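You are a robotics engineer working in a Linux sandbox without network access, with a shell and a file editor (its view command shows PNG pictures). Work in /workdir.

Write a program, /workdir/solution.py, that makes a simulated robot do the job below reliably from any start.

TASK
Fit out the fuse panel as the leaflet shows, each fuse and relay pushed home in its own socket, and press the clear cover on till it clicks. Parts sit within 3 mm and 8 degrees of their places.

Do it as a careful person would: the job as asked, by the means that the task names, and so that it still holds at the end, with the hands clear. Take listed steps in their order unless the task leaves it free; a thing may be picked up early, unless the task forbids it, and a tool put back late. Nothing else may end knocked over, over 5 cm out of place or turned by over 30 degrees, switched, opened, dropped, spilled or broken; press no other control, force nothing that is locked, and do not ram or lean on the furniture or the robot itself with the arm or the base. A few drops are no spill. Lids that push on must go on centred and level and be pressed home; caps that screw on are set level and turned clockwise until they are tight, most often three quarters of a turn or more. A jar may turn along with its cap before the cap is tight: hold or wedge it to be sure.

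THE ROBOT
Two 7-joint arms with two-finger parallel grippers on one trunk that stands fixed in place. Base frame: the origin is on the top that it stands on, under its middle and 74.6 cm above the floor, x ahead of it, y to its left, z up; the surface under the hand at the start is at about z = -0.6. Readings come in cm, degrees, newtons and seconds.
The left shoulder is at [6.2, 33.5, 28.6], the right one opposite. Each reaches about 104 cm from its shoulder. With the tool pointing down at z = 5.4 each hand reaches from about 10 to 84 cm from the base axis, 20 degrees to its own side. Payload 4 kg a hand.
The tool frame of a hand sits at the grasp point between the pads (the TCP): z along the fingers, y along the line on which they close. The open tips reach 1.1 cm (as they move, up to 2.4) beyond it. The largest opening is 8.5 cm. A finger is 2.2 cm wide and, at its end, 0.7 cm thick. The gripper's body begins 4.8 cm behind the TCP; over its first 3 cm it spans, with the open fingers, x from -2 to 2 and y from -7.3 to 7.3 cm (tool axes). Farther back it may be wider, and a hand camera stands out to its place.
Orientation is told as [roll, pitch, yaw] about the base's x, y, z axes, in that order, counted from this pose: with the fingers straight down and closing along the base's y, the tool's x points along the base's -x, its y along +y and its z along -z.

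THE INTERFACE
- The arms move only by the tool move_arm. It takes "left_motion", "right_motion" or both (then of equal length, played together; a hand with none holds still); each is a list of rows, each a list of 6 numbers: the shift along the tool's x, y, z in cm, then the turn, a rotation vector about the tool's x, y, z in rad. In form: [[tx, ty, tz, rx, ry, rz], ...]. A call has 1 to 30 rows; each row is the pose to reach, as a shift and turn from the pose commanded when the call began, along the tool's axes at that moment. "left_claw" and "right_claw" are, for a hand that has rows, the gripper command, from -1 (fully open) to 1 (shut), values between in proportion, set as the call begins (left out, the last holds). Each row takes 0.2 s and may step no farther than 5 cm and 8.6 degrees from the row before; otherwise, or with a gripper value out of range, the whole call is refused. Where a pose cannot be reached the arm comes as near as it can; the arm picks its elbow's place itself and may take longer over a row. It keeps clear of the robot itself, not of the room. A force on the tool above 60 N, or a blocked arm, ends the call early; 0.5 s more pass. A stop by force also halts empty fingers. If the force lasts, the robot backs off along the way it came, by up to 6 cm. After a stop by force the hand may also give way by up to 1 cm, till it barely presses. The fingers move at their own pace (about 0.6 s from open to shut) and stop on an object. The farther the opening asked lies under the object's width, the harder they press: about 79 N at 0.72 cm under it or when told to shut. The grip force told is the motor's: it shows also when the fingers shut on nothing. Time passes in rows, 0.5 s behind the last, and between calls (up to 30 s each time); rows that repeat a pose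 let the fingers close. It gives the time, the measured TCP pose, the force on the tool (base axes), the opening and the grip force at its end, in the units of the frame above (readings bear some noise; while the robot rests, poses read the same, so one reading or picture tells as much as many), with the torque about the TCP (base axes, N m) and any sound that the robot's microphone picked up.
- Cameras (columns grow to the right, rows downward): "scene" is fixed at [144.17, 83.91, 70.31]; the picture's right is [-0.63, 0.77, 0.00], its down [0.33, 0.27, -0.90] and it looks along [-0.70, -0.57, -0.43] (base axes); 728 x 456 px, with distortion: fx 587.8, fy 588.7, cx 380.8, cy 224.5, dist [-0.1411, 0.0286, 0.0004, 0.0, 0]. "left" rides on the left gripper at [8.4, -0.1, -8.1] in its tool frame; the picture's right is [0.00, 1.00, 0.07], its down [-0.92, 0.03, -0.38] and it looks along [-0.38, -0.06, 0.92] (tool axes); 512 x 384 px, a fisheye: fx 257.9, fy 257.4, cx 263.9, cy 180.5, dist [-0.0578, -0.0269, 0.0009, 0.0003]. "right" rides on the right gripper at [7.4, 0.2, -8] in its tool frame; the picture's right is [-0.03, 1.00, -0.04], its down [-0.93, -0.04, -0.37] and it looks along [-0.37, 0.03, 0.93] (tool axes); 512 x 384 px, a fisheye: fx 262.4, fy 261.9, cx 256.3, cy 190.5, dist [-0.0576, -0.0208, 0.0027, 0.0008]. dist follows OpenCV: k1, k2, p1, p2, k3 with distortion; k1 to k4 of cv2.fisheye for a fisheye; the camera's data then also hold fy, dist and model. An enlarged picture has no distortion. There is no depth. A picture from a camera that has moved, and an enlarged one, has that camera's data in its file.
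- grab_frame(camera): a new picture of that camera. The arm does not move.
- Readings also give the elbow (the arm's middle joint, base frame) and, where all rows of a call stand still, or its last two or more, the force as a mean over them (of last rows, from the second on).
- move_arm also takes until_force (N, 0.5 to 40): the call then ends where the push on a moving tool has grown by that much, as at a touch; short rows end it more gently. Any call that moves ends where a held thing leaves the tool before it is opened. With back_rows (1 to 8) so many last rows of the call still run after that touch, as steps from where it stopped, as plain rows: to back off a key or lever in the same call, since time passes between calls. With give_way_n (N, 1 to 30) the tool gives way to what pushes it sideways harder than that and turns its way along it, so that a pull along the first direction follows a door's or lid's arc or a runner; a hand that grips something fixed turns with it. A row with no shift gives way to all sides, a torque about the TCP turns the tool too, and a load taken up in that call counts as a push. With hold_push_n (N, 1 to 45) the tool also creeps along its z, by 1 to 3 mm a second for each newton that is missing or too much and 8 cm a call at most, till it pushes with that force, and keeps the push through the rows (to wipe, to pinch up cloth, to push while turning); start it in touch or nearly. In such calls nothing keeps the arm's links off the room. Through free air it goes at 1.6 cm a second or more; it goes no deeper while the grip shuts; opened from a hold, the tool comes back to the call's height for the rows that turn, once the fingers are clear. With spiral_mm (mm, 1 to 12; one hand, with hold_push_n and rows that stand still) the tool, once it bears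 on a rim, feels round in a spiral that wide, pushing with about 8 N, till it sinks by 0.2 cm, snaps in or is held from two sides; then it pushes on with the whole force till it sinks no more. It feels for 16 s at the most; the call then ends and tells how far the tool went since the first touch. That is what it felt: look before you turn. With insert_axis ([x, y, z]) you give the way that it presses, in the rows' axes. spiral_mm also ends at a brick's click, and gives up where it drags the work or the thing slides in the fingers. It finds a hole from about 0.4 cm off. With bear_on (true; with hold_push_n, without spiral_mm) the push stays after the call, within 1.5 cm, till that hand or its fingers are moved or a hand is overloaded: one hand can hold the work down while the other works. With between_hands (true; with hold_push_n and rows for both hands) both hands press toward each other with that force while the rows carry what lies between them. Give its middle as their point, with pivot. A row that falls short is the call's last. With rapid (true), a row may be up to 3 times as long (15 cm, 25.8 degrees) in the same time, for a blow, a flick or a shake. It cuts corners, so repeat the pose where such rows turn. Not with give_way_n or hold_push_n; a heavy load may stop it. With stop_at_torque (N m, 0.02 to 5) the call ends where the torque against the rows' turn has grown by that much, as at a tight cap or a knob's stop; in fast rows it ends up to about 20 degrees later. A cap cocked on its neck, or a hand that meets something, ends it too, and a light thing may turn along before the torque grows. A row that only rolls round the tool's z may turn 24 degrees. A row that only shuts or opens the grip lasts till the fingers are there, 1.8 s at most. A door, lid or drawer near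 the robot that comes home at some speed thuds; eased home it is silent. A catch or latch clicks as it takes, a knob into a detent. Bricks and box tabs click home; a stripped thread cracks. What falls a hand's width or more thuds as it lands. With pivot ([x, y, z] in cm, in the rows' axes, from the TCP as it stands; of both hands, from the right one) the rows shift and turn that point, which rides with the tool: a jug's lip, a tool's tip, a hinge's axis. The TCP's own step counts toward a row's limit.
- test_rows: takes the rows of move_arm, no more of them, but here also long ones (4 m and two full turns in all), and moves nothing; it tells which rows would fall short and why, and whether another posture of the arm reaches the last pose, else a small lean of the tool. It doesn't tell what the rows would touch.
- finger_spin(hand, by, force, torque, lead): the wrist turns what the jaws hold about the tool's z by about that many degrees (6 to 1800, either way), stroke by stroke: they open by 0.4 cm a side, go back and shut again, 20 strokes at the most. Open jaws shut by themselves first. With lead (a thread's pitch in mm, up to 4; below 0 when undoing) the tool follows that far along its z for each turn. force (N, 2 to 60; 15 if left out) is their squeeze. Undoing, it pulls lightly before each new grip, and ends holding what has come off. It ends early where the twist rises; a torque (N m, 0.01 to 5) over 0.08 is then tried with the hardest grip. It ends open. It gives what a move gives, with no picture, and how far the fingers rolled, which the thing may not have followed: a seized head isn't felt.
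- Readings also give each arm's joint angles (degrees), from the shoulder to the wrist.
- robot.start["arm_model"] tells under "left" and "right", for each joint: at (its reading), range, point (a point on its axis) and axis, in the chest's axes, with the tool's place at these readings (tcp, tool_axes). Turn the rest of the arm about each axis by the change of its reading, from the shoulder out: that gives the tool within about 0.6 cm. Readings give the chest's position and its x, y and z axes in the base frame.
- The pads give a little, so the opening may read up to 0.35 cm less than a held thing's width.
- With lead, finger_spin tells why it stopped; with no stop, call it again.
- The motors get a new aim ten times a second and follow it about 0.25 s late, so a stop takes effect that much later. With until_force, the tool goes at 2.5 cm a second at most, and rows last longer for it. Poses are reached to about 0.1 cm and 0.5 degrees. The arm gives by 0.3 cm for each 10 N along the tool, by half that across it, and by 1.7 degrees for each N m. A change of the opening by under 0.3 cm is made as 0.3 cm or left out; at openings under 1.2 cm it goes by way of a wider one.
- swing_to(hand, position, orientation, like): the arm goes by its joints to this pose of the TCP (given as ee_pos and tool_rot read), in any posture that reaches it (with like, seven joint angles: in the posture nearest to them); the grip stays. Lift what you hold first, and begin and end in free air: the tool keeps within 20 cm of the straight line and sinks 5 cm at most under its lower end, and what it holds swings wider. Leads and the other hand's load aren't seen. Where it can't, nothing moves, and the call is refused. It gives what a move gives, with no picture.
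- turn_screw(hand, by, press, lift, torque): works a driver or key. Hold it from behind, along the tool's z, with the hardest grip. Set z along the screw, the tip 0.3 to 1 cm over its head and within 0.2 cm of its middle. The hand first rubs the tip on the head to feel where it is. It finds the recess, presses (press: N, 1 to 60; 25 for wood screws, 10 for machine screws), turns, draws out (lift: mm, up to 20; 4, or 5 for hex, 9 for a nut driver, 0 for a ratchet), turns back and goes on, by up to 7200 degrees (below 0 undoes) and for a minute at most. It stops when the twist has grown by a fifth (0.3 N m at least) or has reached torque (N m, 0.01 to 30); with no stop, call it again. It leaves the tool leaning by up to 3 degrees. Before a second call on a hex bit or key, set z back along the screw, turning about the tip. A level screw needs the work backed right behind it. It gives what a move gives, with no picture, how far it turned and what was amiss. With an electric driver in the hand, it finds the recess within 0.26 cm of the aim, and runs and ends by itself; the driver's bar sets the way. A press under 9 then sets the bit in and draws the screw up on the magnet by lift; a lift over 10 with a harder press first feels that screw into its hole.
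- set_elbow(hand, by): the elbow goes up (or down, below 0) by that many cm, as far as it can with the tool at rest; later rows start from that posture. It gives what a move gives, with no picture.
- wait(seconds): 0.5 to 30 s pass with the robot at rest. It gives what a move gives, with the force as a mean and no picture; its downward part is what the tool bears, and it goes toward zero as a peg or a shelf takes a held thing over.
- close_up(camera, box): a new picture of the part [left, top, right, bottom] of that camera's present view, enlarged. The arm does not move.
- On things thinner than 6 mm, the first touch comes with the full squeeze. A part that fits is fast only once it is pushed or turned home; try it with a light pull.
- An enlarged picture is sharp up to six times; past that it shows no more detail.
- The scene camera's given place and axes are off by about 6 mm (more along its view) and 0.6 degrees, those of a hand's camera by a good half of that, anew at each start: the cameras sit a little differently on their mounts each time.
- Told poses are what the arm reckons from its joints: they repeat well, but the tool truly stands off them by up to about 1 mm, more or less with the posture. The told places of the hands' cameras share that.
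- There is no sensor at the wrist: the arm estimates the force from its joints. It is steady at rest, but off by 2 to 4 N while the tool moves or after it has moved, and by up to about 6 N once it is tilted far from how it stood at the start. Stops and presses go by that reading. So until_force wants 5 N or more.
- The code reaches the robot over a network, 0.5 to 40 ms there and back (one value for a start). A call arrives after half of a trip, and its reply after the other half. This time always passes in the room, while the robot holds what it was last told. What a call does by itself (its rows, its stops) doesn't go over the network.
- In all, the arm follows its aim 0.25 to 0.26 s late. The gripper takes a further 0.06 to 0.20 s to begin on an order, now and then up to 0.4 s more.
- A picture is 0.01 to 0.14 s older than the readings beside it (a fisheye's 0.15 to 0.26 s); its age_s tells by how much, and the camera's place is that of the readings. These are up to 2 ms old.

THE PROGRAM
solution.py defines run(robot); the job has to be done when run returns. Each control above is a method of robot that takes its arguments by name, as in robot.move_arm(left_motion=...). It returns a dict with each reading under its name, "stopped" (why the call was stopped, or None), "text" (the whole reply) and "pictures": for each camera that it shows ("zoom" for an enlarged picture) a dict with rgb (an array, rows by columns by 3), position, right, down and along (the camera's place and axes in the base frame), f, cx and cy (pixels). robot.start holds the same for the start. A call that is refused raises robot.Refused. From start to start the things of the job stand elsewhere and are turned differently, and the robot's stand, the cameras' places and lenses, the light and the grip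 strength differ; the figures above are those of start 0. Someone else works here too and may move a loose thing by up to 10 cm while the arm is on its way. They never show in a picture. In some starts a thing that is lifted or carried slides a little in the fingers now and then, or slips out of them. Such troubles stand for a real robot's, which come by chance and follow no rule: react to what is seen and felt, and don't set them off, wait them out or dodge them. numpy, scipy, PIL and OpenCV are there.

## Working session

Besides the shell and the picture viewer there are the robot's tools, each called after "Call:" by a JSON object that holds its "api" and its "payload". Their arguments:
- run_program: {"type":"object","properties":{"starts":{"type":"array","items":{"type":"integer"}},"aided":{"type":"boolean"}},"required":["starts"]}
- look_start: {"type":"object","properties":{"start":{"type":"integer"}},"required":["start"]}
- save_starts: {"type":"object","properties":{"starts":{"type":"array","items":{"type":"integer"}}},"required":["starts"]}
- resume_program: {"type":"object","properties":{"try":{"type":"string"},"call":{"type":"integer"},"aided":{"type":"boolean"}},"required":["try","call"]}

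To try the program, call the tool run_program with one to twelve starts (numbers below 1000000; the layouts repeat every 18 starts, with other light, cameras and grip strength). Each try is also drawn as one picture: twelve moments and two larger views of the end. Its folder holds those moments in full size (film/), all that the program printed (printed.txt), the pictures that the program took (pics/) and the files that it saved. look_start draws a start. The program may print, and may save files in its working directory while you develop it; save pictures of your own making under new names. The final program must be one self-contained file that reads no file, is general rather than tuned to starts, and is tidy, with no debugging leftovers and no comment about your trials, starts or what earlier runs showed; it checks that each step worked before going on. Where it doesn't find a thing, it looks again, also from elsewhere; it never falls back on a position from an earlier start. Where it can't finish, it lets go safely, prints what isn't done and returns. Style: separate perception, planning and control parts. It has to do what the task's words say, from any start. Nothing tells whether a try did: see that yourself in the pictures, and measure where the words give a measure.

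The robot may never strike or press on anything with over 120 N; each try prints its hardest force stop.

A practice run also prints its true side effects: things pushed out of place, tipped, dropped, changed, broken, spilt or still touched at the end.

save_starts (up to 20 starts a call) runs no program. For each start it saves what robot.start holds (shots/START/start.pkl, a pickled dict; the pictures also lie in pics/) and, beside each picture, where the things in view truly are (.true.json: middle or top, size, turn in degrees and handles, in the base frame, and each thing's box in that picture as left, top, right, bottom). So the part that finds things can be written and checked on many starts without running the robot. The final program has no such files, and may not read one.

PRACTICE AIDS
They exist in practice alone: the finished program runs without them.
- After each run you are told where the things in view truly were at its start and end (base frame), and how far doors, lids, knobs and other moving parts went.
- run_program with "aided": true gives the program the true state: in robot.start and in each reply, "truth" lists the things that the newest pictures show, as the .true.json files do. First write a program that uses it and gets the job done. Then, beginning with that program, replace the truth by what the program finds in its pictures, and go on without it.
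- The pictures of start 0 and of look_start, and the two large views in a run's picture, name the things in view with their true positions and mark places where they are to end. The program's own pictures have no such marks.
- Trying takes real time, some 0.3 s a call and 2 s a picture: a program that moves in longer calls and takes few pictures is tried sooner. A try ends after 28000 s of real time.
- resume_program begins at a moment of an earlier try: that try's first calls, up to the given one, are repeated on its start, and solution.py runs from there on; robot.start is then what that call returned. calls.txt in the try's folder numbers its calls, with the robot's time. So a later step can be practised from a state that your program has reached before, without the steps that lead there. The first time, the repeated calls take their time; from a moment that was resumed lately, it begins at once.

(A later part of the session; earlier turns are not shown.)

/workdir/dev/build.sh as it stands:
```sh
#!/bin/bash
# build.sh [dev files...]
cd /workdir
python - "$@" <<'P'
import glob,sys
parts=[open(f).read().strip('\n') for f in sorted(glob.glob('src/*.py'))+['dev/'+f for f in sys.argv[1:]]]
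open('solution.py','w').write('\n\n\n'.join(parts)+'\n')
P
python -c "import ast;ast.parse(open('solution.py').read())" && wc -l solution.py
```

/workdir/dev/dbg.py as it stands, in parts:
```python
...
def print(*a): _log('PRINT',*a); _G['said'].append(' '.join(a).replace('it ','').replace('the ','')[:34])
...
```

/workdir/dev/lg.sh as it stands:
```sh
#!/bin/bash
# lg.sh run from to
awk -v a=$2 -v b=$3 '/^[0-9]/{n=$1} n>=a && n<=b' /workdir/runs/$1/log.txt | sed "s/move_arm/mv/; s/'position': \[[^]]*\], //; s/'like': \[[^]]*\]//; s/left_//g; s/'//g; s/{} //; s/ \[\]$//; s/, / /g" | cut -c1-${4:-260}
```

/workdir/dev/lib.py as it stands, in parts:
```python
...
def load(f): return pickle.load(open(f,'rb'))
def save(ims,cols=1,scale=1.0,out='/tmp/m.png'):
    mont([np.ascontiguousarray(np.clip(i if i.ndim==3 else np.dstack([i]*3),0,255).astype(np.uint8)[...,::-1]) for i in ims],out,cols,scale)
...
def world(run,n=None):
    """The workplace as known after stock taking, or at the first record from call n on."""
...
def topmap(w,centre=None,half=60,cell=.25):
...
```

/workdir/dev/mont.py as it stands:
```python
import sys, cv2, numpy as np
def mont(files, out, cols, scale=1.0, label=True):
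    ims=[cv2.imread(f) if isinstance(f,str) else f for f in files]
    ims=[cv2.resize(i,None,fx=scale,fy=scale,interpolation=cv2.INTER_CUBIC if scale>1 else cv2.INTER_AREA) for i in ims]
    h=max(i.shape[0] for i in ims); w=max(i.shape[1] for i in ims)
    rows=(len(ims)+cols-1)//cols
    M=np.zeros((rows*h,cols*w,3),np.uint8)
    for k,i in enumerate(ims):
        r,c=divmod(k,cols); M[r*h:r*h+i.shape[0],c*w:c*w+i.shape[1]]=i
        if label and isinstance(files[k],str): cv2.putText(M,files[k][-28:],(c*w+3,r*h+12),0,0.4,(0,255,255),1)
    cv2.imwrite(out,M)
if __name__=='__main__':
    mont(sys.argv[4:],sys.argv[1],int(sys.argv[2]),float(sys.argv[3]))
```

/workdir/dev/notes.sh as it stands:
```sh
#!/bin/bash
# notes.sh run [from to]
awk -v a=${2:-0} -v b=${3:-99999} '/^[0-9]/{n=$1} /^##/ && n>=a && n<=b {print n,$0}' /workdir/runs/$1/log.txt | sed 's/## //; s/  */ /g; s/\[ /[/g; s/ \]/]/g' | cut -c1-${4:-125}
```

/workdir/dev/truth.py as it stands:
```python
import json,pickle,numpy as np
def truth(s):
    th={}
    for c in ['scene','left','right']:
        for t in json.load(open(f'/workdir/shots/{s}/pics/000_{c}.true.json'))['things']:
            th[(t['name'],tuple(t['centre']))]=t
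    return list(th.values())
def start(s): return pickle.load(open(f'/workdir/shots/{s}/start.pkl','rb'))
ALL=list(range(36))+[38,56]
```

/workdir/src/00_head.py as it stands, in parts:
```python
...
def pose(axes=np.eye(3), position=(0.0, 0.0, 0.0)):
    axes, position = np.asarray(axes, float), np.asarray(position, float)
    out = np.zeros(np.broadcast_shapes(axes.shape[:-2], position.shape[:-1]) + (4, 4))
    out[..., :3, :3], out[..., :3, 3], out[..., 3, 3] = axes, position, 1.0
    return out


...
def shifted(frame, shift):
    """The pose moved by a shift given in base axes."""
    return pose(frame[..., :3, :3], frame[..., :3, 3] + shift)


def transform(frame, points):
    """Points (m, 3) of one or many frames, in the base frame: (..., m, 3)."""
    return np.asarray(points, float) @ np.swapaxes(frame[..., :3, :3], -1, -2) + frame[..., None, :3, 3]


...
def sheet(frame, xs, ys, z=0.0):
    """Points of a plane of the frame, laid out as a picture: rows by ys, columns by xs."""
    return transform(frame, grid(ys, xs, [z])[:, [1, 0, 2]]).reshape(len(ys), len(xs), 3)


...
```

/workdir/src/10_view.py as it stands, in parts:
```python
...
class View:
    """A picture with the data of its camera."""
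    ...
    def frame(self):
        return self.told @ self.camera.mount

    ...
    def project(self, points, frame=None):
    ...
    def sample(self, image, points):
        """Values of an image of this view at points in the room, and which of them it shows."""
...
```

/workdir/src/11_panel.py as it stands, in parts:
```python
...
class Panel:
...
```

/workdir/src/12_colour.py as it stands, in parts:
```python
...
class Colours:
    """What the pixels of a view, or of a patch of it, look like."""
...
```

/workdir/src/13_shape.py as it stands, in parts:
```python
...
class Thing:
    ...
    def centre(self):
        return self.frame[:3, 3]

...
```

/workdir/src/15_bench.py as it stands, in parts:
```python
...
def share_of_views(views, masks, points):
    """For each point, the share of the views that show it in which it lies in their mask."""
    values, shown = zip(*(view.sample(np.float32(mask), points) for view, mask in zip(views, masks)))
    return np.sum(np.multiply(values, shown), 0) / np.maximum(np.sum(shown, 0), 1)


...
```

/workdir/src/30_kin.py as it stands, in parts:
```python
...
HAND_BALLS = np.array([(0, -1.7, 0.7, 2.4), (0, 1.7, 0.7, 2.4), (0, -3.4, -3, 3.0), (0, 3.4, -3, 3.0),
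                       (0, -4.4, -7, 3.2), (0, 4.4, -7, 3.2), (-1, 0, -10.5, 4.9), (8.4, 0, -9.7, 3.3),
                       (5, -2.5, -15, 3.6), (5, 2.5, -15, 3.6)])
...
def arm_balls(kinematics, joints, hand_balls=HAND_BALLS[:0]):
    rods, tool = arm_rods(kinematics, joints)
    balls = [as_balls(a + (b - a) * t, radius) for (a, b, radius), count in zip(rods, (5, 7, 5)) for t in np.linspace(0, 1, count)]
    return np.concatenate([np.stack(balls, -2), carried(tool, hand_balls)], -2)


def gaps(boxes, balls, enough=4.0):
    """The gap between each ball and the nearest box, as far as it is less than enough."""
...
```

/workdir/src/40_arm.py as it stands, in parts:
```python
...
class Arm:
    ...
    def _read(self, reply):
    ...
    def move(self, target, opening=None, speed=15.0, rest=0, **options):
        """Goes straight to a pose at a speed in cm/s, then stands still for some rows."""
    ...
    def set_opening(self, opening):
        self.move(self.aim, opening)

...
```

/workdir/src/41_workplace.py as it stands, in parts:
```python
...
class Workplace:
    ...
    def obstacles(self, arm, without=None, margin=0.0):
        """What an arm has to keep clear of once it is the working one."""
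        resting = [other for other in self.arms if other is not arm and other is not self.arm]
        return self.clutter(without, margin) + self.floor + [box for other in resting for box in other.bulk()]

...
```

```bash
cd /workdir && dev/notes.sh 022_start3 0 900 125 | grep -v "pushin\|inserted" | sed -n '12,75p' | cut -c1-118
```

```text
116 press 0.24 22.1 True
128 press -0.01 14.9 True
129 plan fan [73.4 -25.7 0.3] right relocate z tilt 0 skew 0 cost 17
147 look fan q0.75 dtip[-0.03 -0.01 0.15] rot[0.6 -0. -0.] vs fan d[0.03 0.02 0.04] tilt 90/90
152 hand fan q0.84 dtip[-0.01 0.01 -0.01] rot[0.2 -0.1 -0.1] vs fan d[0.05 -0. 0.06] tilt 90/90
158 plan fan [55. 14.8 0.3] left insert y tilt 50 skew 0 cost 18
165 look fan q0.75 dtip[-0.03 -0.04 0.01] rot[-0.4 -0. 0.] vs fan d[0.03 0.06 -0.01] tilt 90/90
170 hand fan q0.88 dtip[0. 0.01 -0.04] rot[-0. -0.1 0.] vs fan d[0. -0. 0.06] tilt 90/90
175 hand fan q0.91 dtip[0. -0.01 -0.03] rot[-0.2 -0.1 0.1] vs fan d[0.03 0.08 0.02] tilt 0/0
184 press -0.06 9.2 False
195 press 0.15 14.4 True
196 plan fan [74.2 -19.3 0.3] left relocate z tilt 50 skew 15 cost 20
198 look fan q0.71 dtip[-0.03 0.18 0.04] rot[1. 0. 0.] vs fan d[0.03 0.02 -0.04] tilt 90/90
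204 PRINT fan: the fingers did not close on it
209 inspect fan q0.69 2 [74.2 -19.3 0.3] vs fan d[0.03 0.05 0.04] tilt 90/90 0.0
209 plan fan [74.2 -19.3 0.3] left relocate z tilt 45 skew 15 cost 32
213 look fan q0.71 dtip[-0. 0.05 0.] rot[0.1 0. 0.] vs fan d[0.03 0.01 0.03] tilt 90/90
219 PRINT fan: the fingers did not close on it
224 inspect fan q0.69 2 [74.1 -19.4 0.3] vs fan d[0.02 0.11 0.01] tilt 90/90 0.0
224 plan fan [74.1 -19.4 0.3] left relocate z tilt 55 skew 15 cost 42
228 look fan q0.71 dtip[-0. 0.09 0.04] rot[0.5 0.1 0.] vs fan d[0.03 0.03 -0.03] tilt 90/90
234 PRINT fan: the fingers did not close on it
239 inspect fan q0.69 2 [74.1 -19.4 0.3] vs fan d[0.02 0.06 0.04] tilt 90/90 0.0
239 plan fan [74.1 -19.4 0.3] left relocate z tilt 40 skew 15 cost 49
243 look fan q0.70 dtip[-0.01 0.05 -0.01] rot[-0. 0.1 0.] vs fan d[0.03 0. 0.05] tilt 90/90
249 PRINT fan: the fingers did not close on it
254 inspect fan q0.70 2 [74. -19.4 0.3] vs fan d[0.03 0.09 0.01] tilt 90/90 0.0
254 plan fan [74. -19.4 0.3] left relocate z tilt 55 skew 15 cost 61
258 look fan q0.69 dtip[0. 0.06 0.02] rot[0.7 0. 0.] vs fan d[0.03 0.05 -0.02] tilt 90/90
264 PRINT fan: the fingers did not close on it
269 inspect fan q0.70 2 [74. -19.4 0.3] vs fan d[0.03 0.12 -0.02] tilt 90/90 0.0
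269 plan fan [74. -19.4 0.3] left relocate z tilt 40 skew 15 cost 65
273 look fan q0.70 dtip[0. 0.04 -0.01] rot[0.1 0. 0.] vs fan d[0.03 0.08 -0.02] tilt 90/90
279 PRINT fan: the fingers did not close on it
284 inspect fan q0.69 2 [73.9 -19.5 0.3] vs fan d[0.03 0.09 0.03] tilt 90/90 0.0
284 plan fan [73.9 -19.5 0.3] left relocate z tilt 40 skew 15 cost 79
288 look fan q0.70 dtip[0. 0.04 0.01] rot[0.1 0. 0.] vs fan d[0.03 0.05 0.02] tilt 90/90
294 PRINT fan: the fingers did not close on it
299 inspect fan q0.71 2 [73.9 -19.5 0.3] vs fan d[0.02 0.05 -0.04] tilt 90/90 0.0
299 plan fan [73.9 -19.5 0.3] left relocate z tilt 35 skew 15 cost 26
303 look fan q0.63 dtip[-0. 0.01 -0.04] rot[2.1 0. 0.] vs fan d[0.03 0.11 -0.] tilt 90/90
309 PRINT fan: the fingers did not close on it
314 inspect fan q0.69 2 [73.8 -19.6 0.3] vs fan d[0.03 0.05 -0.04] tilt 90/90 0.0
314 plan fan [73.8 -19.6 0.3] left relocate z tilt 35 skew 15 cost 37
318 look fan q0.65 dtip[0. -0.04 -0.03] rot[2.1 0. 0.] vs fan d[0.03 0.16 -0.02] tilt 90/90
324 PRINT fan: the fingers did not close on it
329 inspect fan q0.70 2 [73.7 -19.6 0.3] vs fan d[0.02 0.09 0.01] tilt 90/90 0.0
329 plan fan [73.7 -19.6 0.3] left relocate z tilt 35 skew 15 cost 50
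333 look fan q0.64 dtip[-0. -0.01 -0.07] rot[2.4 0. 0.] vs fan d[0.03 0.17 0.07] tilt 90/90
339 PRINT fan: the fingers did not close on it
344 inspect fan q0.70 2 [73.7 -19.7 0.3] vs fan d[0.03 0.12 -0.04] tilt 90/90 0.0
344 plan fan [73.7 -19.7 0.3] left relocate z tilt 55 skew 0 cost 80
348 look fan q0.72 dtip[0. 0.09 -0.03] rot[0.4 -0. 0.] vs fan d[0.03 0.04 -0.01] tilt 90/90
353 PRINT fan: it has slipped out of the fingers
361 found [([71.1, -27.0, 0.3], 0.66), ([52.3, -21.2, 2.0], 0.46)]
361 found []
368 inspect fan q0.68 2 [71.1 -27.1 0.3] vs fan d[0.02 0.01 0.06] tilt 90/90 0.0
368 plan fan [71.1 -27.1 0.3] NONE
383 inspect fan q0.72 2 [71.1 -20.3 0.3] vs fan d[0.03 0.01 0.07] tilt 90/90 0.0
383 plan fan [71.1 -20.3 0.3] right relocate y tilt 5 skew 0 cost 6
387 look fan q0.72 dtip[0. 0.01 0.05] rot[-0. -0. -0.] vs fan d[0.03 0. 0.03] tilt 90/90
392 hand fan q0.94 dtip[-0.04 0.01 0.03] rot[0. -0.2 0.] vs fan d[0.07 -0. 0.02] tilt 90/90
398 plan fan [47.4 14.7 0.3] left insert y tilt 50 skew 0 cost 16
403 look fan q0.79 dtip[0. -0.01 -0.06] rot[-0.2 -0. 0.] vs fan d[0.03 0.03 0.03] tilt 90/90
```

```bash
cd /workdir && dev/lg.sh 022_start3 200 203 170; dev/notes.sh 022_start3 404 670 110 | grep -v "look\|inspect\|inserted" ; dev/lg.sh 022_start3 632 652 150 | grep -v "##" | sed 's/ q\[[^]]*\]//'
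```

```text
200 t=367.8 mv left -> [73.43 -15.79 4.14] [0.3 49.9 93.3] F[0.7 -0.5 1.0] op 5.24 0.1 q[20 81 -3 30 -52 58 91]
201 t=369.7 mv left {until_force: 10} -> [73.57 -18.45 1.84] [0.3 49.8 93.3] F[0.5 -0.2 -0.8] op 5.24 0.1 q[22 86 -2 21 -51 59 87]
202 t=371.2 mv left {claw: 0.26} -> [73.6 -18.46 1.96] [-0.2 50.3 92.9] F[1.5 -1.3 0.5] op 3.87 22.6 q[22 86 -2 22 -51 58 88]
203 t=372.1 mv left {claw: -0.24} -> [73.56 -18.44 1.87] [0.0 50.0 93.1] F[1.7 -1.1 -0.8] op 5.24 0.1 q[22 86 -2 22 -51 58 88]
408 hand fan q0.88 dtip[0.01 0. -0.05] rot[-0.1 -0. 0.] vs fan d[0.09 -0.01 0.08] tilt 90/90
412 hand fan q0.91 dtip[-0. -0.02 0.] rot[-0.4 -0.2 0.1] vs fan d[0.09 0.06 0.08] tilt 0/0
421 press -0.03 11.0 False
421 pushin fan True [-0.03 0.08 -0.59] seen q0.90 [-0.03 0.09 -0.6] vs fan d[0.04 0.03 0.07] tilt 0/0
424 plan horn [80.9 2.6 0.3] left relocate y tilt 20 skew 0 cost 7
431 hand horn q0.83 dtip[-0. -0.03 0.01] rot[-0.2 -0.3 -0.] vs horn d[0.02 0.08 -0.05] tilt 90/90
437 plan horn [62.7 11. 0.3] left insert y tilt 50 skew 0 cost 16
446 hand horn q0.86 dtip[0.01 0.01 -0.06] rot[0.5 -0.2 -0.1] vs horn d[0.01 -0. 0.01] tilt 90/90
452 hand horn q0.90 dtip[0.01 -0.02 -0.05] rot[0.2 0.1 -0.1] vs horn d[0.03 0.09 0.05] tilt 0/0
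463 press -0.05 17.3 False
463 pushin horn True [0. 0.07 -0.62] seen q0.90 [0.11 0.08 -1.07] vs horn d[0.02 0.07 0.1] tilt 0/0
475 press 0.01 22.0 True
476 plan 20 A [30.4 -11.9 -0.4] left relocate y tilt 0 skew 0 cost 5
483 hand 20 A q0.91 dtip[-0.02 -0.02 0.01] rot[-0.1 -0.1 0.] vs twenty d[0.08 0.01 0.01] tilt 90/90
490 plan 20 A [51.2 14.7 -0.4] left insert y tilt 50 skew 0 cost 20
498 hand 20 A q0.93 dtip[0.02 0.01 -0.1] rot[-0.1 -0. -0.] vs twenty d[0.06 0.04 -0.01] tilt 90/90
504 hand 20 A q0.90 dtip[-0.01 -0.06 -0.01] rot[-0.3 0. 0.] vs twenty d[0.05 0.01 0.04] tilt 0/0
513 press -0.02 7.5 False
513 pushin 20 A True [0.01 0.05 -0.64] seen q0.84 [-0. 0.07 -0.64] vs twenty d[-0.03 0.06 0.1] tilt 0/1
525 press -0.01 18.0 True
526 plan 20 A [8.5 9.9 -0.4] left relocate y tilt 40 skew 15 cost 11
534 PRINT 20 A: the fingers did not close on it
540 plan 20 A [8.4 9.9 -0.4] left relocate y tilt 35 skew 15 cost 11
550 hand 20 A q0.77 dtip[-0.01 0.04 0.] rot[-0.2 0. -0.2] vs twenty d[0.01 -0.1 0.04] tilt 90/90
557 plan 20 A [5.4 -20.1 -0.4] left insert y tilt 55 skew 0 cost 20
567 hand 20 A q0.95 dtip[0.01 -0.01 -0.03] rot[-0.1 -0. 0.] vs twenty d[0.05 -0. 0.04] tilt 90/90
574 hand 20 A q0.96 dtip[-0.01 0.01 0.01] rot[0. 0. 0.] vs twenty d[0.02 -0.03 0.02] tilt 0/0
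582 press -0.06 7.8 False
582 pushin 20 A True [0.01 -0.02 -0.63] seen q0.91 [-0. -0.01 -0.64] vs twenty d[0.01 -0.01 0.09] tilt 0/1
593 press -0.02 19.6 True
594 plan 20 A [33.6 27.9 -0.4] left relocate y tilt 25 skew 0 cost 8
601 hand 20 A q0.95 dtip[0. 0.01 -0.02] rot[0. 0.1 -0.] vs twenty d[-0.02 0.06 -0.05] tilt 90/90
607 plan 20 A [47.4 14.7 -0.4] left insert y tilt 50 skew 0 cost 20
616 hand 20 A q0.94 dtip[-0. 0.02 -0.02] rot[0.1 -0. -0.] vs twenty d[0.08 -0.01 0.01] tilt 90/90
622 hand 20 A q0.88 dtip[-0.01 -0.05 -0.04] rot[-0.1 0.1 0.] vs twenty d[-0.09 0. 0.04] tilt 0/2
632 press 0.49 23.6 False
632 pushin 20 A False [-0.02 0.02 -0.02] seen q0.86 [-0.03 0.03 -0.02] vs twenty d[-0.14 0.05 0.09] tilt 0/3
639 press -0.09 14.1 False
639 pushin 20 A True [-0.58 0.07 -0.66] seen q0.66 [-0.63 0.1 -0.48] vs twenty d[0.18 0.09 0.33] tilt 1/12
649 press -0.5 0.9 False
650 PRINT 20 A: it does not stand in its socket
655 found [([40.5, 15.1, -0.4], 0.6), ([33.4, 14.7, -0.4], 0.56)]
655 found []
670 plan 20 A [33.4 14.7 -0.4] left relocate z tilt 0 skew 15 cost 20
632 t=1307.0 mv left -> [45.89 1.51 6.27] [-0.2 -40.0 0.6] F[1.6 -1.2 1.8] op 2.79 22.5
634 t=1323.9 mv left {hold_push_n: 9 spiral_mm: 4} -> [46.24 1.49 5.69] [0.5 -40.8 -1.3] F[1.6 -0.7 5.6] op 2.79 22.4 [the le
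635 t=1324.7 swing_to left -> [46.23 1.49 5.68] [0.5 -41.0 -1.2] F[0.6 -1.0 1.7] op 2.79 22.5
636 t=1325.4 mv left -> [46.22 1.49 5.68] [0.4 -41.1 -1.2] F[0.0 -0.9 5.0] op 2.79 22.8
637 t=1326.1 mv left -> [46.21 1.49 5.67] [0.3 -41.3 -1.1] F[-0.9 -0.3 8.8] op 2.79 22.5
638 t=1326.8 mv left -> [46.35 1.48 5.58] [0.3 -41.5 -1.0] F[-2.0 1.5 14.1] op 2.79 22.7
639 t=1327.5 mv left -> [46.37 1.48 5.59] [0.4 -41.2 -1.0] F[4.4 -1.9 0.4] op 2.79 22.7
641 t=1328.6 mv left {claw: 0.25} -> [46.25 1.49 5.55] [0.6 -40.5 -1.1] F[0.9 -1.2 -1.1] op 3.19 0.1
642 t=1330.1 mv left -> [46.27 1.48 14.64] [0.4 -40.6 -1.1] F[0.8 -2.0 -1.4] op 3.19 0.1
643 t=1334.9 swing_to left -> [47.93 1.55 15.81] [0.0 0.2 90.1] F[1.5 -0.2 -0.7] op 3.19 0.0
644 t=1336.6 mv left {claw: 1.0} -> [47.92 1.58 9.04] [0.0 0.2 90.6] F[0.6 -0.5 0.8] op 0.0 17.6
645 t=1337.7 mv left -> [47.96 1.58 7.14] [0.1 0.1 90.6] F[2.0 1.2 1.1] op 0.0 18.1
646 t=1338.4 mv left -> [47.97 1.57 6.95] [0.0 0.2 90.6] F[1.9 1.4 0.9] op 0.0 18.0
647 t=1339.1 mv left -> [47.97 1.63 6.58] [0.0 0.2 90.6] F[0.9 0.4 -0.9] op 0.0 17.6
648 t=1339.8 mv left -> [47.93 1.55 6.35] [0.0 0.2 90.6] F[0.9 0.4 0.0] op 0.0 18.6
649 t=1340.5 mv left -> [47.91 1.54 6.38] [0.0 0.2 90.6] F[1.2 0.1 0.2] op 0.0 18.1
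650 t=1342.0 mv left -> [47.96 1.55 15.41] [-0.1 0.3 90.6] F[0.7 -0.7 -1.0] op 0.0 17.7
651 t=1345.0 swing_to left -> [41.84 5.83 30.98] [-13.4 -3.9 44.2] F[2.0 -0.5 -1.7] op 0.0 17.6
```

```bash
cd /workdir && z(){ dev/lg.sh $1 $2 $3 150 | grep -v "##" | sed 's/ q\[[^]]*\]//; s/ t=[^>]*>//; s/\] \[[^]]*\] F/] F/'; }; z 022_start8 516 526; dev/notes.sh 022_start8 510 526; dev/notes.sh 022_start16 570 582; for s in 0 1 3 5 7 8 9 10 13 14 16 17; do echo -n "$s:"; grep -o "op [0-9.]* [0-9.]*" runs/022_start$s/log.txt | awk '{if($3>m)m=$3}END{printf m" "}'; done
cat > dev/e8.py <<'E'
def run(robot):
    np.set_printoptions(suppress=True)
    a=Arm.__new__(Arm); a.robot=robot; a.side='left'; a.snapped=False; a._read(robot.start); a.aim=a.tool; t0=a.tool; n=[0]
    a.set_opening(2.72-0.75)
    for dx,dy in ((0,.1),(0,.2),(0,.3),(0,-.1),(0,-.2),(0,-.3),(.2,0),(.3,0),(.1,.1),(.1,-.1),(.15,.15),(.7,0),(1.4,0)):
        a.move(shifted(t0,[dx,dy,0.2]),speed=3); out=[]; xy=None
        for k in range(1,12):
            aim=shifted(t0,[dx,dy,-0.2*k]); a.move(aim); a.aim=aim
            if k==2: xy=(a.tool-t0)[:2,3].round(2)
            out.append(f'{(t0-a.tool)[2,3]:.2f}:{a.force[2]:.0f}')
            if a.force[2]>11: break
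        print(dx,dy,xy,' '.join(out),(a.tool-t0)[:2,3].round(2))
        aim=shifted(t0,[dx,dy,0.2]); a.move(aim,speed=3); a.aim=aim
E
dev/build.sh e8.py
```

```text
517 [45.08 8.7 6.58] F[3.8 -1.8 1.0] op 2.68 17.9
518 [45.08 8.7 6.57] F[4.0 -1.4 1.2] op 2.68 17.1
519 [45.1 8.67 6.35] F[4.3 -0.4 0.1] op 2.68 17.2
520 [45.21 8.61 6.29] F[3.1 -0.4 6.3] op 2.68 17.1
521 [45.22 8.61 6.28] F[3.2 -0.6 10.6] op 2.68 17.6
522 [45.23 8.61 6.27] F[3.8 -1.2 13.9] op 2.68 18.2
523 [45.12 8.61 5.93] F[4.9 -0.8 14.1] op 2.68 23.7
524 [45.16 8.6 5.83] F[5.5 -1.5 18.7] op 2.68 23.9
525 [45.25 8.62 5.65] F[4.9 -0.7 19.2] op 2.68 23.3
526 [45.0 8.7 5.61] F[3.6 0.2 -0.2] op 2.68 23.8
510 hand 40 A q0.94 dtip[-0. 0.05 -0.] rot[0. -0. -0.] vs forty d[0.04 -0.09 0.04] tilt 90/90
515 hand 40 A q0.94 dtip[-0. -0.04 -0.] rot[-0. 0. -0.] vs forty d[0.04 0.01 0.09] tilt 0/0
526 press -0.17 19.2 False
526 pushin 40 A True [-0.05 0.02 -0.77] seen q0.81 [-0.07 0.01 -0.72] vs forty d[-0. 0.07 0.79] tilt 0/2
572 hand 30 A q0.84 dtip[0.02 -0.01 0.02] rot[0.1 -0.1 0.] vs thirty d[0.13 -0.08 -0.03] tilt 0/9
582 press 0.5 22.9 False
582 pushin 30 A False [0.02 0.01 -0.02] seen q0.86 [0.03 0.03 -0.01] vs thirty d[0.04 -0.06 -0.02] tilt 0/9
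0:75.2 1:60.5 3:23.5 5:78.2 7:78.9 8:23.9 9:66.6 10:34.9 13:27.3 14:68.5 16:86.5 17:81.6 2230 solution.py
```

Call:
{"api": "resume_program", "payload": {"try": "018_start7", "call": 322}}

```text
start 7: the program ran to its end; ended at 659 s after 91 calls; force stops 0; side effects: panel fuse is still touched; picture: runs/023_start7/film.png
truly, at the start (base frame, cm): fifty amp blade fuse middle [39.3, 10.9, -0.5], turned -27.0 degrees; twenty amp blade fuse middle [64.0, 13.1, -0.5], turned -10.0 degrees; thirty amp blade fuse middle [21.2, 14.9, -0.5], turned -145.0 degrees; sixty amp blade fuse middle [20.5, -14.1, -0.5], turned -141.0 degrees; forty amp blade fuse middle [36.2, -13.5, -0.5], turned 23.0 degrees; twenty amp blade fuse middle [51.8, 12.6, -0.5], turned 131.0 degrees; thirty amp blade fuse middle [27.7, -9.4, -0.5], turned 62.0 degrees; forty amp blade fuse middle [39.4, -6.2, -0.3], turned -168.0 degrees; twenty amp blade fuse middle [28.3, 16.7, -0.5], turned -8.0 degrees; fifty amp blade fuse middle [17.5, 8.0, -0.5], turned 149.0 degrees; thirty amp blade fuse middle [11.5, -7.1, -0.5], turned -179.0 degrees; sixty amp blade fuse middle [43.3, -15.4, -0.5], turned 115.0 degrees; pump relay middle [75.6, -20.3, 0.2], turned 4.0 degrees; fan relay middle [63.6, -16.6, 0.2], turned 120.0 degrees; horn relay middle [50.3, -15.4, 0.2], turned 86.0 degrees; fan relay middle [69.1, -6.5, 0.2], turned -162.0 degrees
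truly, at the end (base frame, cm): fifty amp blade fuse middle [39.3, 10.9, -0.5], turned -27.0 degrees; twenty amp blade fuse middle [64.0, 13.1, -0.5], turned -10.0 degrees; thirty amp blade fuse middle [21.2, 14.9, -0.5], turned -145.0 degrees; sixty amp blade fuse middle [20.5, -14.1, -0.5], turned -141.0 degrees; forty amp blade fuse middle [36.2, -13.5, -0.5], turned 23.0 degrees; twenty amp blade fuse middle [58.2, 3.3, 4.3], turned 176.0 degrees; thirty amp blade fuse middle [27.7, -9.4, -0.5], turned 62.0 degrees; forty amp blade fuse middle [39.4, -6.2, -0.3], turned -168.0 degrees; twenty amp blade fuse middle [28.3, 16.7, -0.5], turned -8.0 degrees; fifty amp blade fuse middle [17.5, 8.0, -0.5], turned 149.0 degrees; thirty amp blade fuse middle [11.5, -7.1, -0.5], turned -179.0 degrees; sixty amp blade fuse middle [43.3, -15.4, -0.5], turned 115.0 degrees; pump relay middle [58.5, -5.4, 2.9], turned -5.0 degrees; fan relay middle [45.6, -4.4, 2.9], turned 176.0 degrees; horn relay middle [49.9, -4.7, 2.9], turned 176.0 degrees; fan relay middle [54.2, -5.1, 2.9], turned 176.0 degrees
0 0.1 [0.03 0.09] 0.12:2 0.27:3 0.28:7 0.30:10 0.31:13 [-0.02  0.09]
0 0.2 [0.02 0.16] 0.16:2 0.28:4 0.29:7 0.42:9 0.52:9 0.58:12 [-0.05  0.04]
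0 0.3 [0.03 0.27] 0.18:2 0.21:5 0.22:7 0.22:11 0.23:14 [0.   0.27]
0 -0.1 [-0.05 -0.08] 0.16:2 0.33:3 0.36:6 0.40:9 0.41:12 [-0.05 -0.04]
0 -0.2 [-0.09 -0.22] 0.15:3 0.21:4 0.21:9 0.22:12 [-0.11 -0.23]
0 -0.3 [-0.01 -0.39] 0.14:2 0.22:4 0.23:7 0.23:10 0.24:13 [-0.04 -0.38]
0.2 0 [0.1  0.02] 0.16:1 0.21:4 0.25:8 0.25:11 [0.09 0.01]
0.3 0 [0.24 0.04] 0.14:3 0.22:6 0.23:9 0.23:12 [0.23 0.03]
0.1 0.1 [-0.02  0.07] 0.11:2 0.32:2 0.40:4 0.43:7 0.54:10 0.60:12 [-0.03  0.05]
0.1 -0.1 [-0.03 -0.09] 0.11:1 0.31:3 0.35:5 0.37:9 0.41:13 [-0.03 -0.02]
0.15 0.15 [0.04 0.1 ] 0.11:1 0.28:2 0.29:6 0.30:10 0.31:14 [0.01 0.1 ]
0.7 0 [ 0.56 -0.06] 0.12:1 0.22:4 0.22:7 0.23:10 0.23:14 [ 0.54 -0.07]
1.4 0 [ 1.23 -0.04] 0.21:2 0.23:4 0.23:8 0.24:11 0.25:15 [ 1.21 -0.05]
```

```bash
cd /workdir && z(){ dev/lg.sh $1 $2 $3 250 | grep -v "##" | sed 's/ F\[[^]]*\]//; s/the commanded.*//'; }; for r in 022_start5 022_start14 022_start0 018_start15 018_start4 018_start6; do for n in $(dev/notes.sh $r | grep "slipped" | head -2 | cut -d' ' -f1); do echo "== $r $n"; z $r $((n-1)) $n; dev/notes.sh $r $n $((n+10)) | grep found | head -1 | cut -c1-50; done; done; n=$(dev/notes.sh 022_start9 | grep "fell short" | cut -d' ' -f1); z 022_start9 $((n-4)) $n;  dev/notes.sh 022_start9 $((n-14)) $n
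```

```text
== 022_start5 167
166 t=307.6 swing_to left -> [87.44 5.95 41.33] [-71.5 22.3 69.6] op 2.67 16.5 q[15 40 3 69 82 -15 -13]
167 t=309.8 swing_to left -> [80.87 -4.39 38.57] [-65.1 25.6 77.2] op 2.41 0.0 q[28 38 0 74 72 3 -11] [heard: thud stopped (left hand): the held thing left the tool; 
170 found []
== 022_start14 209
208 t=359.2 swing_to left -> [66.8 -12.41 11.47] [31.6 -0.2 165.6] op 3.36 18.7 q[26 72 7 24 -38 81 -4]
209 t=360.8 swing_to left -> [65.6 -3.62 10.65] [22.2 -10.1 178.9] op 3.04 0.1 q[23 67 6 35 -30 82 -16] [stopped (left hand): the held thing left the tool; 
217 found [([62.0, -11.4, 0.9], 0.64)]
== 022_start0 145
145 t=259.1 swing_to left -> [76.31 -23.46 22.87] [-18.0 43.9 118.7] op 2.36 0.0 q[40 61 0 39 4 34 12] [heard: thud stopped (left hand): the held thing left the tool; 
153 found [([78.6, -21.6, 0.6], 0.72), ([57.8, -25
== 022_start0 593
593 t=839.6 swing_to left -> [68.71 -0.16 9.79] [-0.2 20.0 111.0] op 2.36 0.1 q[18 56 -7 59 -10 52 53] [stopped (left hand): the held thing left the tool; 
601 found [([69.5, -1.8, 0.5], 0.71)]
== 018_start15 858
857 t=1638.5 mv left {claw: 0.4} -> [32.25 -14.64 1.81] [-0.2 -0.1 100.5] op 2.89 15.7 q[60 51 -2 85 2 44 17]
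858 t=1640.1 mv left -> [32.25 -14.66 10.86] [-0.2 -0.1 100.5] op 2.48 0.2 q[60 43 -1 82 1 56 17] [stopped in row 7 (left hand): the held thing left the tool; 
866 found [([35.8, -5.8, -0.4], 0.77)]
== 018_start6 131
130 t=240.5 mv left {claw: 0.45} -> [65.21 12.65 2.24] [-0.1 55.1 -119.4] op 2.62 20.1 q[44 72 5 60 51 73 -130]
131 t=241.7 mv left -> [65.25 12.62 8.86] [0.2 54.9 -119.4] op 2.3 0.0 q[44 66 4 62 52 76 -127] [stopped in row 4 (left hand): the held thing left the tool; 
139 found [([68.6, 17.3, 0.6], 0.69)]
== 018_start6 280
279 t=559.2 mv left {claw: 0.45} -> [17.62 23.85 2.37] [0.0 44.9 -112.6] op 2.59 19.7 q[71 52 -17 135 -136 -49 -19]
280 t=560.6 mv left -> [17.64 23.75 11.4] [0.1 44.9 -112.7] op 2.37 0.0 q[65 36 -25 134 -147 -63 -7] [stopped in row 6 (left hand): the held thing left the tool; 
289 found [([12.2, 24.1, 0.8], 0.59)]
157 t=279.3 mv left {claw: 0.06} -> [59.58 45.54 2.23] [0.0 -4.9 150.1] op 4.01 0.1 q[-12 53 -1 79 5 52 38]
158 t=280.8 mv left -> [59.58 45.5 11.32] [-0.1 -4.8 150.1] op 4.01 0.2 q[-12 45 -1 75 5 63 39]
159 t=284.9 swing_to left -> [72.4 52.45 60.13] [-55.5 59.4 134.9] op 4.01 0.0 q[-35 13 -22 80 9 16 22]
160 t=287.7 swing_to left -> [70.42 65.45 34.03] [-55.2 47.3 131.5] op 4.01 0.0 q[-43 29 -12 100 49 -19 3]
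161 t=289.6 swing_to left -> [66.77 54.07 27.22] [-48.0 60.5 114.8] op 4.05 0.1 q[-46 36 -7 109 72 -50 -12] [stopped (left hand): the arm was blocked (hand on something outside); 
151 hand fan q0.81 dtip[-0.03 0.01 -0.01] rot[0.1 0. -0.1] vs fan d[0.03 0.03 0.03] tilt 90/90
158 plan fan [59.5 45.6 0.5] left insert y tilt 55 skew 0 cost 15
161 PRINT fan: a swing fell short: stopped (left hand): the arm was blocked (hand on something outside); the commanded pose i
161 plan fan [59.5 45.6 0.5] left insert y tilt 55 skew 0 cost 13
```

```bash
cd /workdir && sed -n 1,112p src/14_find.py
```

```text
# ======================================================================================
# Perception: finding the loose parts and telling them apart
# ======================================================================================

Face = collections.namedtuple("Face", "view spot kind hue")
LEAST_QUALITY = 0.38
PRINT_CELL = 0.025


def apparent_size(view, mask, spot):
    """Area, width and length of a patch of the picture that lies at a spot, square to the line of sight."""
    across = np.linalg.svd((spot - view.position)[:, None])[0][:, 1:]
    to_cm = np.linalg.inv(view.project(spot + across.T) - view.project(spot))
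    points = np.float32(np.argwhere(mask)[:, ::-1] @ to_cm)
    return len(points) * abs(np.linalg.det(to_cm)), *sorted(cv2.minAreaRect(points)[1])


def faces_in(view, level):
    """Evenly coloured patches that have the size of a part or of the cover's handle."""
    rgb = cv2.GaussianBlur(view.rgb, (0, 0), 0.9)
    channels, colours = edge_channels(rgb), Colours(view, rgb)
    even = sum(cv2.Scharr(channels, -1, *way) ** 2 for way in ((1, 0), (0, 1))).sum(-1) < 1.3 ** 2
    sorts = (("20 A", even * colours.vivid, 1.0, (1.5, 4.2)), ("fan", even * colours.dark, 2.0, (1.5, 4.6)),
             ("horn", even * colours.pale, 2.0, (1.5, 5.2)), ("cover", colours.dark, 4.7, (4.5, 7.5)),
             ("cover", even * (1 - colours.vivid - colours.pale), 5.0, (3.9, 7.0)))
    for kind, mask, height, lengths in sorts:
        _, labels, stats, middles = cv2.connectedComponentsWithStats(np.uint8(mask > 0.5), connectivity=4)
        for k in np.flatnonzero(stats[1:, 4] > 20) + 1:
            if stats[k, 4] < 6000 and view.shows(np.cumsum(stats[k, :4].reshape(2, 2), 0), 3).all():
                spot, inside = view.on_level(middles[k], level + height), labels == k
                area, short, long = apparent_size(view, inside, spot)
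                if 0.7 < area < 14 and short > 0.45 and lengths[0] < long < lengths[1] and (kind != "cover" or long > 1.8 * short):
                    yield Face(view, spot, kind, colours.mean_hue(inside))


def seed_groups(views, level):
    """The faces of all views, grouped by place and colour; the best attested group comes first."""
    faces = [face for view in views for face in faces_in(view, level)]
    alike = np.array([[a.kind == b.kind and norm(a.spot - b.spot) < 1.9 and (a.kind not in FUSES or hue_gap(a.hue, b.hue) < 14)
                       for a in faces] for b in faces])
    while alike.any():
        members = np.flatnonzero(alike[alike.sum(1).argmax()])
        alike[members] = alike[:, members] = False
        yield [faces[k] for k in members]


def measure_hue(views, part):
    """A fuse's hue, where possible from the faces that the light does not wash out."""
    hues, weights = [], []
    for view in views:
        colours = Colours(view, Patch(view, part.centre, 15, 0.1).rgb)
        hues.append((colours.hue - part.hue + 180) % 360 - 180)
        weights.append((colours.vivid > 0.9) * np.where(colours.washed_out, 0.01, 1) * (np.abs(hues[-1]) < 55))
    hues, weights = np.ravel(hues), np.ravel(weights)
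    order = hues.argsort()
    return part.hue + hues[order][np.searchsorted(weights[order].cumsum(), weights.sum() / 2)] * (weights.sum() > 0)


def is_pale(views, part):
    """Goes by the face that looks upward most: the sides of a pale relay may lie in deep shade."""
    normals = np.vstack([np.eye(3), -np.eye(3)])
    normal = normals[(normals @ part.frame[2, :3]).argmax()]
    middle = transform(part.frame, [normal * part.half])[0]
    return np.median([Colours(view, Patch(view, middle, 5, 0.1).rgb).light for view in views]) > -0.18


def may_be(thing, kind):
    """Whether a face or a thing has about the colour of a kind."""
    if thing.kind in FUSES and kind in FUSES:
        return hue_gap(thing.hue, HUES_DEG[kind]) < 40
    return thing.kind == kind or {thing.kind, kind} == set(PALE_RELAYS)


def find_things(views, kinds, panel, solids, on_panel=False, region=None):
    """All that lies on the bench, or on the panel, beside the known solids and looks like one of the kinds."""
    level, found = panel.centre[2] if on_panel else panel.bench, []
    for group in seed_groups(views, level):
        face, spot = group[0], np.mean([face.spot for face in group], 0)
        showing = list(dict.fromkeys(face.view for face in group))
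        beside_panel = panel.boxes()[0].distance(np.r_[spot[:2], panel.bench + 1])
        in_region = (beside_panel < 1.0 if on_panel else beside_panel > 0.3) and (not region or region.distance(spot) < 0)
        explained = any(norm(spot - thing.centre) < 2.3 and thing.quality > 0.5 and may_be(face, thing.kind) for thing in found)
        explained |= any(solid.distance(spot) < -1.5 for solid in solids)
        attested = len(showing) >= 0.3 * sum(view.shows(view.project(spot), 25) for view in views)
        kind = next((kind for kind in kinds if may_be(face, kind)), None)
        if explained or not (in_region and attested and kind):
            continue
        thing = Cover(panel.scale) if kind == "cover" else Part(kind, panel.scale, face.hue)
        fit = fit_lying(showing[:3], thing, spot, level, solids)
        if fit[0] < 0.57 and kind != "cover" and len(showing) > 1:
            leaning_fit = fit_anyhow(showing[:3], thing, spot + 0.4 * Z, solids)
            fit = lying_or_leaning(fit, leaning_fit, 0.04)
        thing.quality, thing.frame = fit
        if thing.quality > LEAST_QUALITY and (kind not in RELAYS or is_pale(showing, thing) == (kind in PALE_RELAYS)):
            thing.hue = measure_hue(showing, thing)
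            found.append(thing)
    return found


def choose_parts(candidates, kinds, casts_deg):
    """Picks the best candidate for each of the kinds, as far as there is one, and names it so.

    All hues may be off by one of the given casts.
    """
    distinct = []
    for thing in sorted(candidates, key=lambda thing: -thing.quality):
        if thing.quality > LEAST_QUALITY and all(norm(thing.centre - other.centre) > 1.9 for other in distinct):
            distinct.append(thing)

    def fitness(thing, kind, cast_deg):
        if thing.is_fuse and kind in FUSES:
            return max(1 - (hue_gap(thing.hue, HUES_DEG[kind] + cast_deg) / 40) ** 2, 0)
```

```bash
cd /workdir && sed -n 60,70p src/15_bench.py; cat > dev/t53.py <<'E'
exec(open('/workdir/dev/lib.py').read())
w=world('022_start9',150); a=w.arms[0]; q=np.radians([-46,36,-7,109,72,-50,-12])
b=arm_balls(a.kinematics,q,HAND_BALLS); g=gaps(w.obstacles(a),b,20); print(np.c_[b,g][-12:].round(1))
im=topmap(w,np.array([55,40,0]),45,.2)
for x,y,z,r in b[-12:]: cv2.circle(im,(int((x-10)/.2),int((85-y)/.2)),int(r/.2),(255,0,255),1)
S=start(9); v=View(S['pictures']['scene']); s=v.rgb.copy()
for p in v.project(b[-12:,:3]): cv2.circle(s,(int(p[0]),int(p[1])),2,(255,0,255),-1)
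cv2.imwrite('/tmp/m.png',np.hstack([np.uint8(im),s[:450]])[...,::-1])
E
python dev/t53.py
```

```text
        self.heights = np.where(depths > 0, np.minimum(1.0 + 1.8 * self.CELL * depths, self.HIGHEST), -1)
        self._lower_beside_leaflet(taken, leaflets, len(xs) // 2)
        self.field = np.float32(ndimage.distance_transform_edt(zs > self.heights.T[..., None]) - 0.5) * self.CELL

    def _lower_beside_leaflet(self, taken, leaflets, column):
        """The job's leaflet is no wider than its foot; beside that, it only hides the bench."""
        if leaflets[:, column].any():
            foot = leaflets[:, column - 15:column + 15].any(1).argmax()
            runs = ndimage.label(taken[foot + 1:foot + 4].any(0))[0]
            across = np.flatnonzero(runs == runs[column])
            if runs[column] and len(across) * self.CELL > 38:
[[48.4 58.6 33.3  4.8 19.8]
 [51.8 57.8 32.   4.8 17.8]
 [67.7 55.8 27.   2.4  5.9]
 [66.6 52.8 25.8  2.4  7.8]
 [64.9 58.  28.9  3.   8.1]
 [62.7 52.1 26.5  3.  10.7]
 [61.6 59.8 30.6  3.2 11.6]
 [58.7 52.  27.5  3.2 14.1]
 [56.7 57.1 29.3  4.9 13.6]
 [59.5 52.8 37.3  3.3 15.5]
 [54.7 57.6 37.   3.6 18.2]
 [53.  53.2 35.2  3.6 19.4]]
```

View /tmp/m.png

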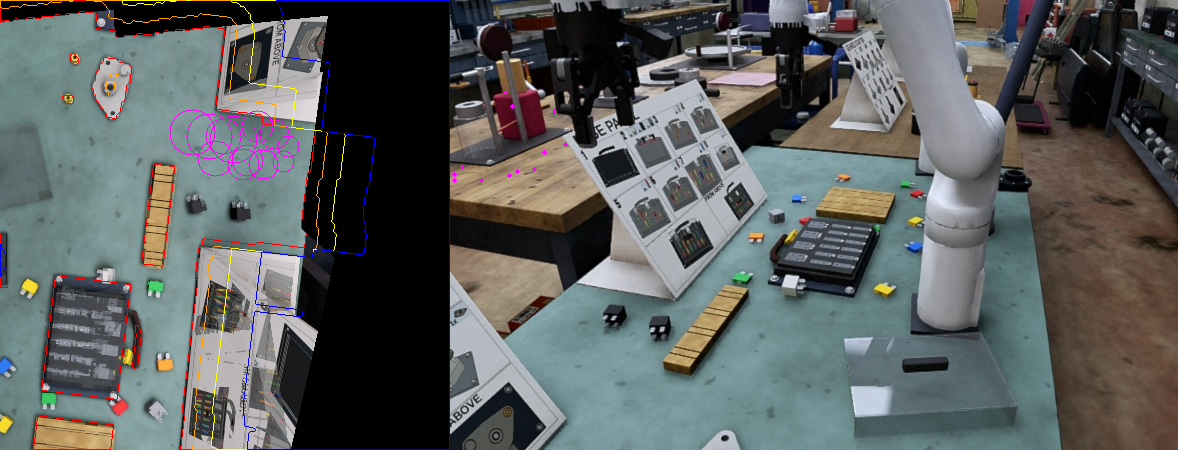

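```bash
cd /workdir && sed -n 70,76p src/15_bench.py; grep -n "pale\|self.light" src/12_colour.py; cat > dev/t54.py <<'E'
exec(open('/workdir/dev/lib.py').read())
ims=[]
for s in (9,5,0,1,3,13):
    w=world(f'022_start{s}'); p=w.panel; R=w.fixtures[-1]
    xs,ys=np.arange(-75,75,.6),np.arange(-60,60,.6); P=sheet(pose(p.frame[:3,:3],[*p.centre[:2],p.bench]),xs,ys); M=[]
    for v in w.views:
        o,m=v.sample(v.rgb,P); o=o.astype(np.float32); o[~m]=np.nan; M.append(o)
    import warnings; warnings.simplefilter('ignore')
    sh=share_of_views(w.views,[Colours(v,cv2.GaussianBlur(v.rgb,(0,0),1.5)).pale for v in w.views],P)
    ims+=[np.nan_to_num(np.nanmedian(M,0))[:30:-1],np.dstack([sh*255,(R.heights+1)*10,(R.heights+1)*10])[:30:-1]]
save(ims,4,1.2)
E
python dev/t54.py
```

```text
            if runs[column] and len(across) * self.CELL > 38:
                for side in (slice(max(across[0] - 20, 0), across[0]), slice(across[-1] + 1, across[-1] + 21)):
                    self.heights[foot:foot + 36, side] = np.minimum(self.heights[foot:foot + 36, side], 1.0)

    def grown(self, margin):
        """The relief is generous as it is."""
        return self
43:        palette, tone = view.camera.palette, tones(rgb)
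44:        self.chroma = tone[..., :2] - palette.white
45:        self.light = tone[..., 2] - palette.bench_brightness(view)
48:        bench_strength = norm(palette.bench)
51:                              ramp(self.strength - bench_strength, 0.1, 0.3) * ramp(self.light, -0.9, -0.5))
53:        self.pale = neutral * ramp(self.light, -0.25, 0.05)
54:        self.dark = ramp(self.light, -0.3, -0.55) * ramp(self.strength, 0.45, 0.3)
55:        self.wood = (hue_gap(self.hue, -55) < 35) & (self.strength > 0.13) & (self.light > -0.45)
56:        along = self.chroma @ unit(palette.bench)
59:                      & (np.abs(self.light + 0.1) < 0.45))
67:        return self.pale if part.kind in PALE_RELAYS else self.dark
```

View /tmp/m.png

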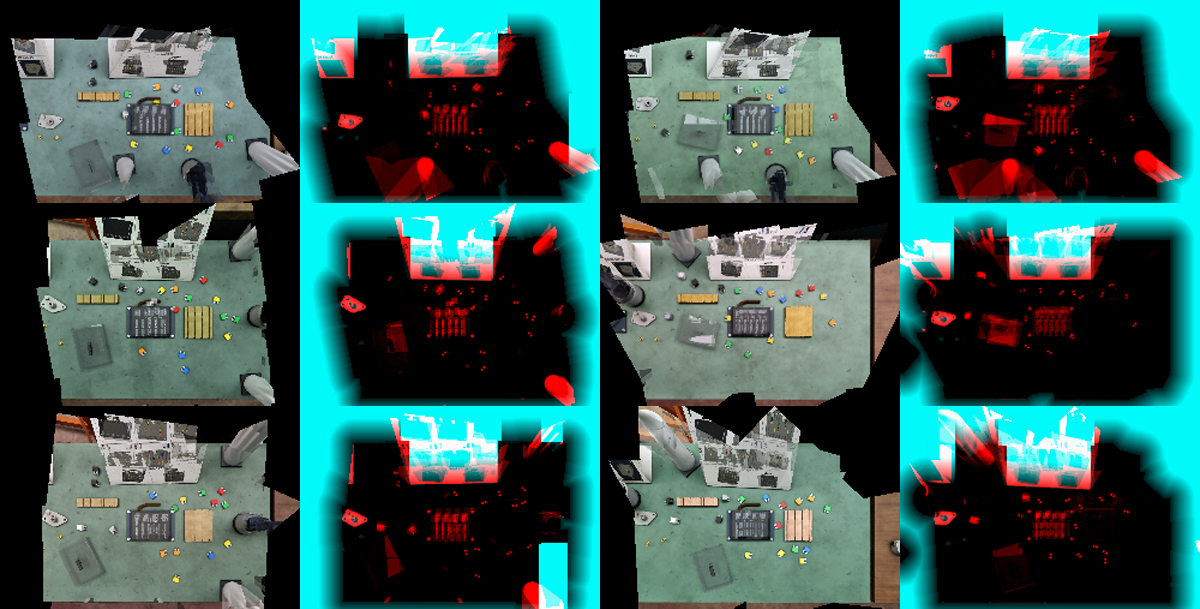

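```bash
cd /workdir && cat > dev/t55.py <<'E'
exec(open('/workdir/dev/lib.py').read())
ims=[]
for s in (7,0,1,13):
    S=load(f'runs/022_start{s}/stock.pkl'); p=Panel(*S['panel']); v=View(start(s)['pictures']['scene']); im=v.rgb.copy()
    L=pose(p.frame[:3,:3],[*p.centre[:2],p.bench])
    for x in (-50,-26,26):
        for z in (0,12,24,30):
            u=v.project(transform(L,[[x,21+z/1.8,z]]))[0]; cv2.circle(im,(int(u[0]),int(u[1])),2,(255,0,255),-1)
    ims.append(im)
save(ims,2,.85)
E
python dev/t55.py
```

```text
(no output)
```

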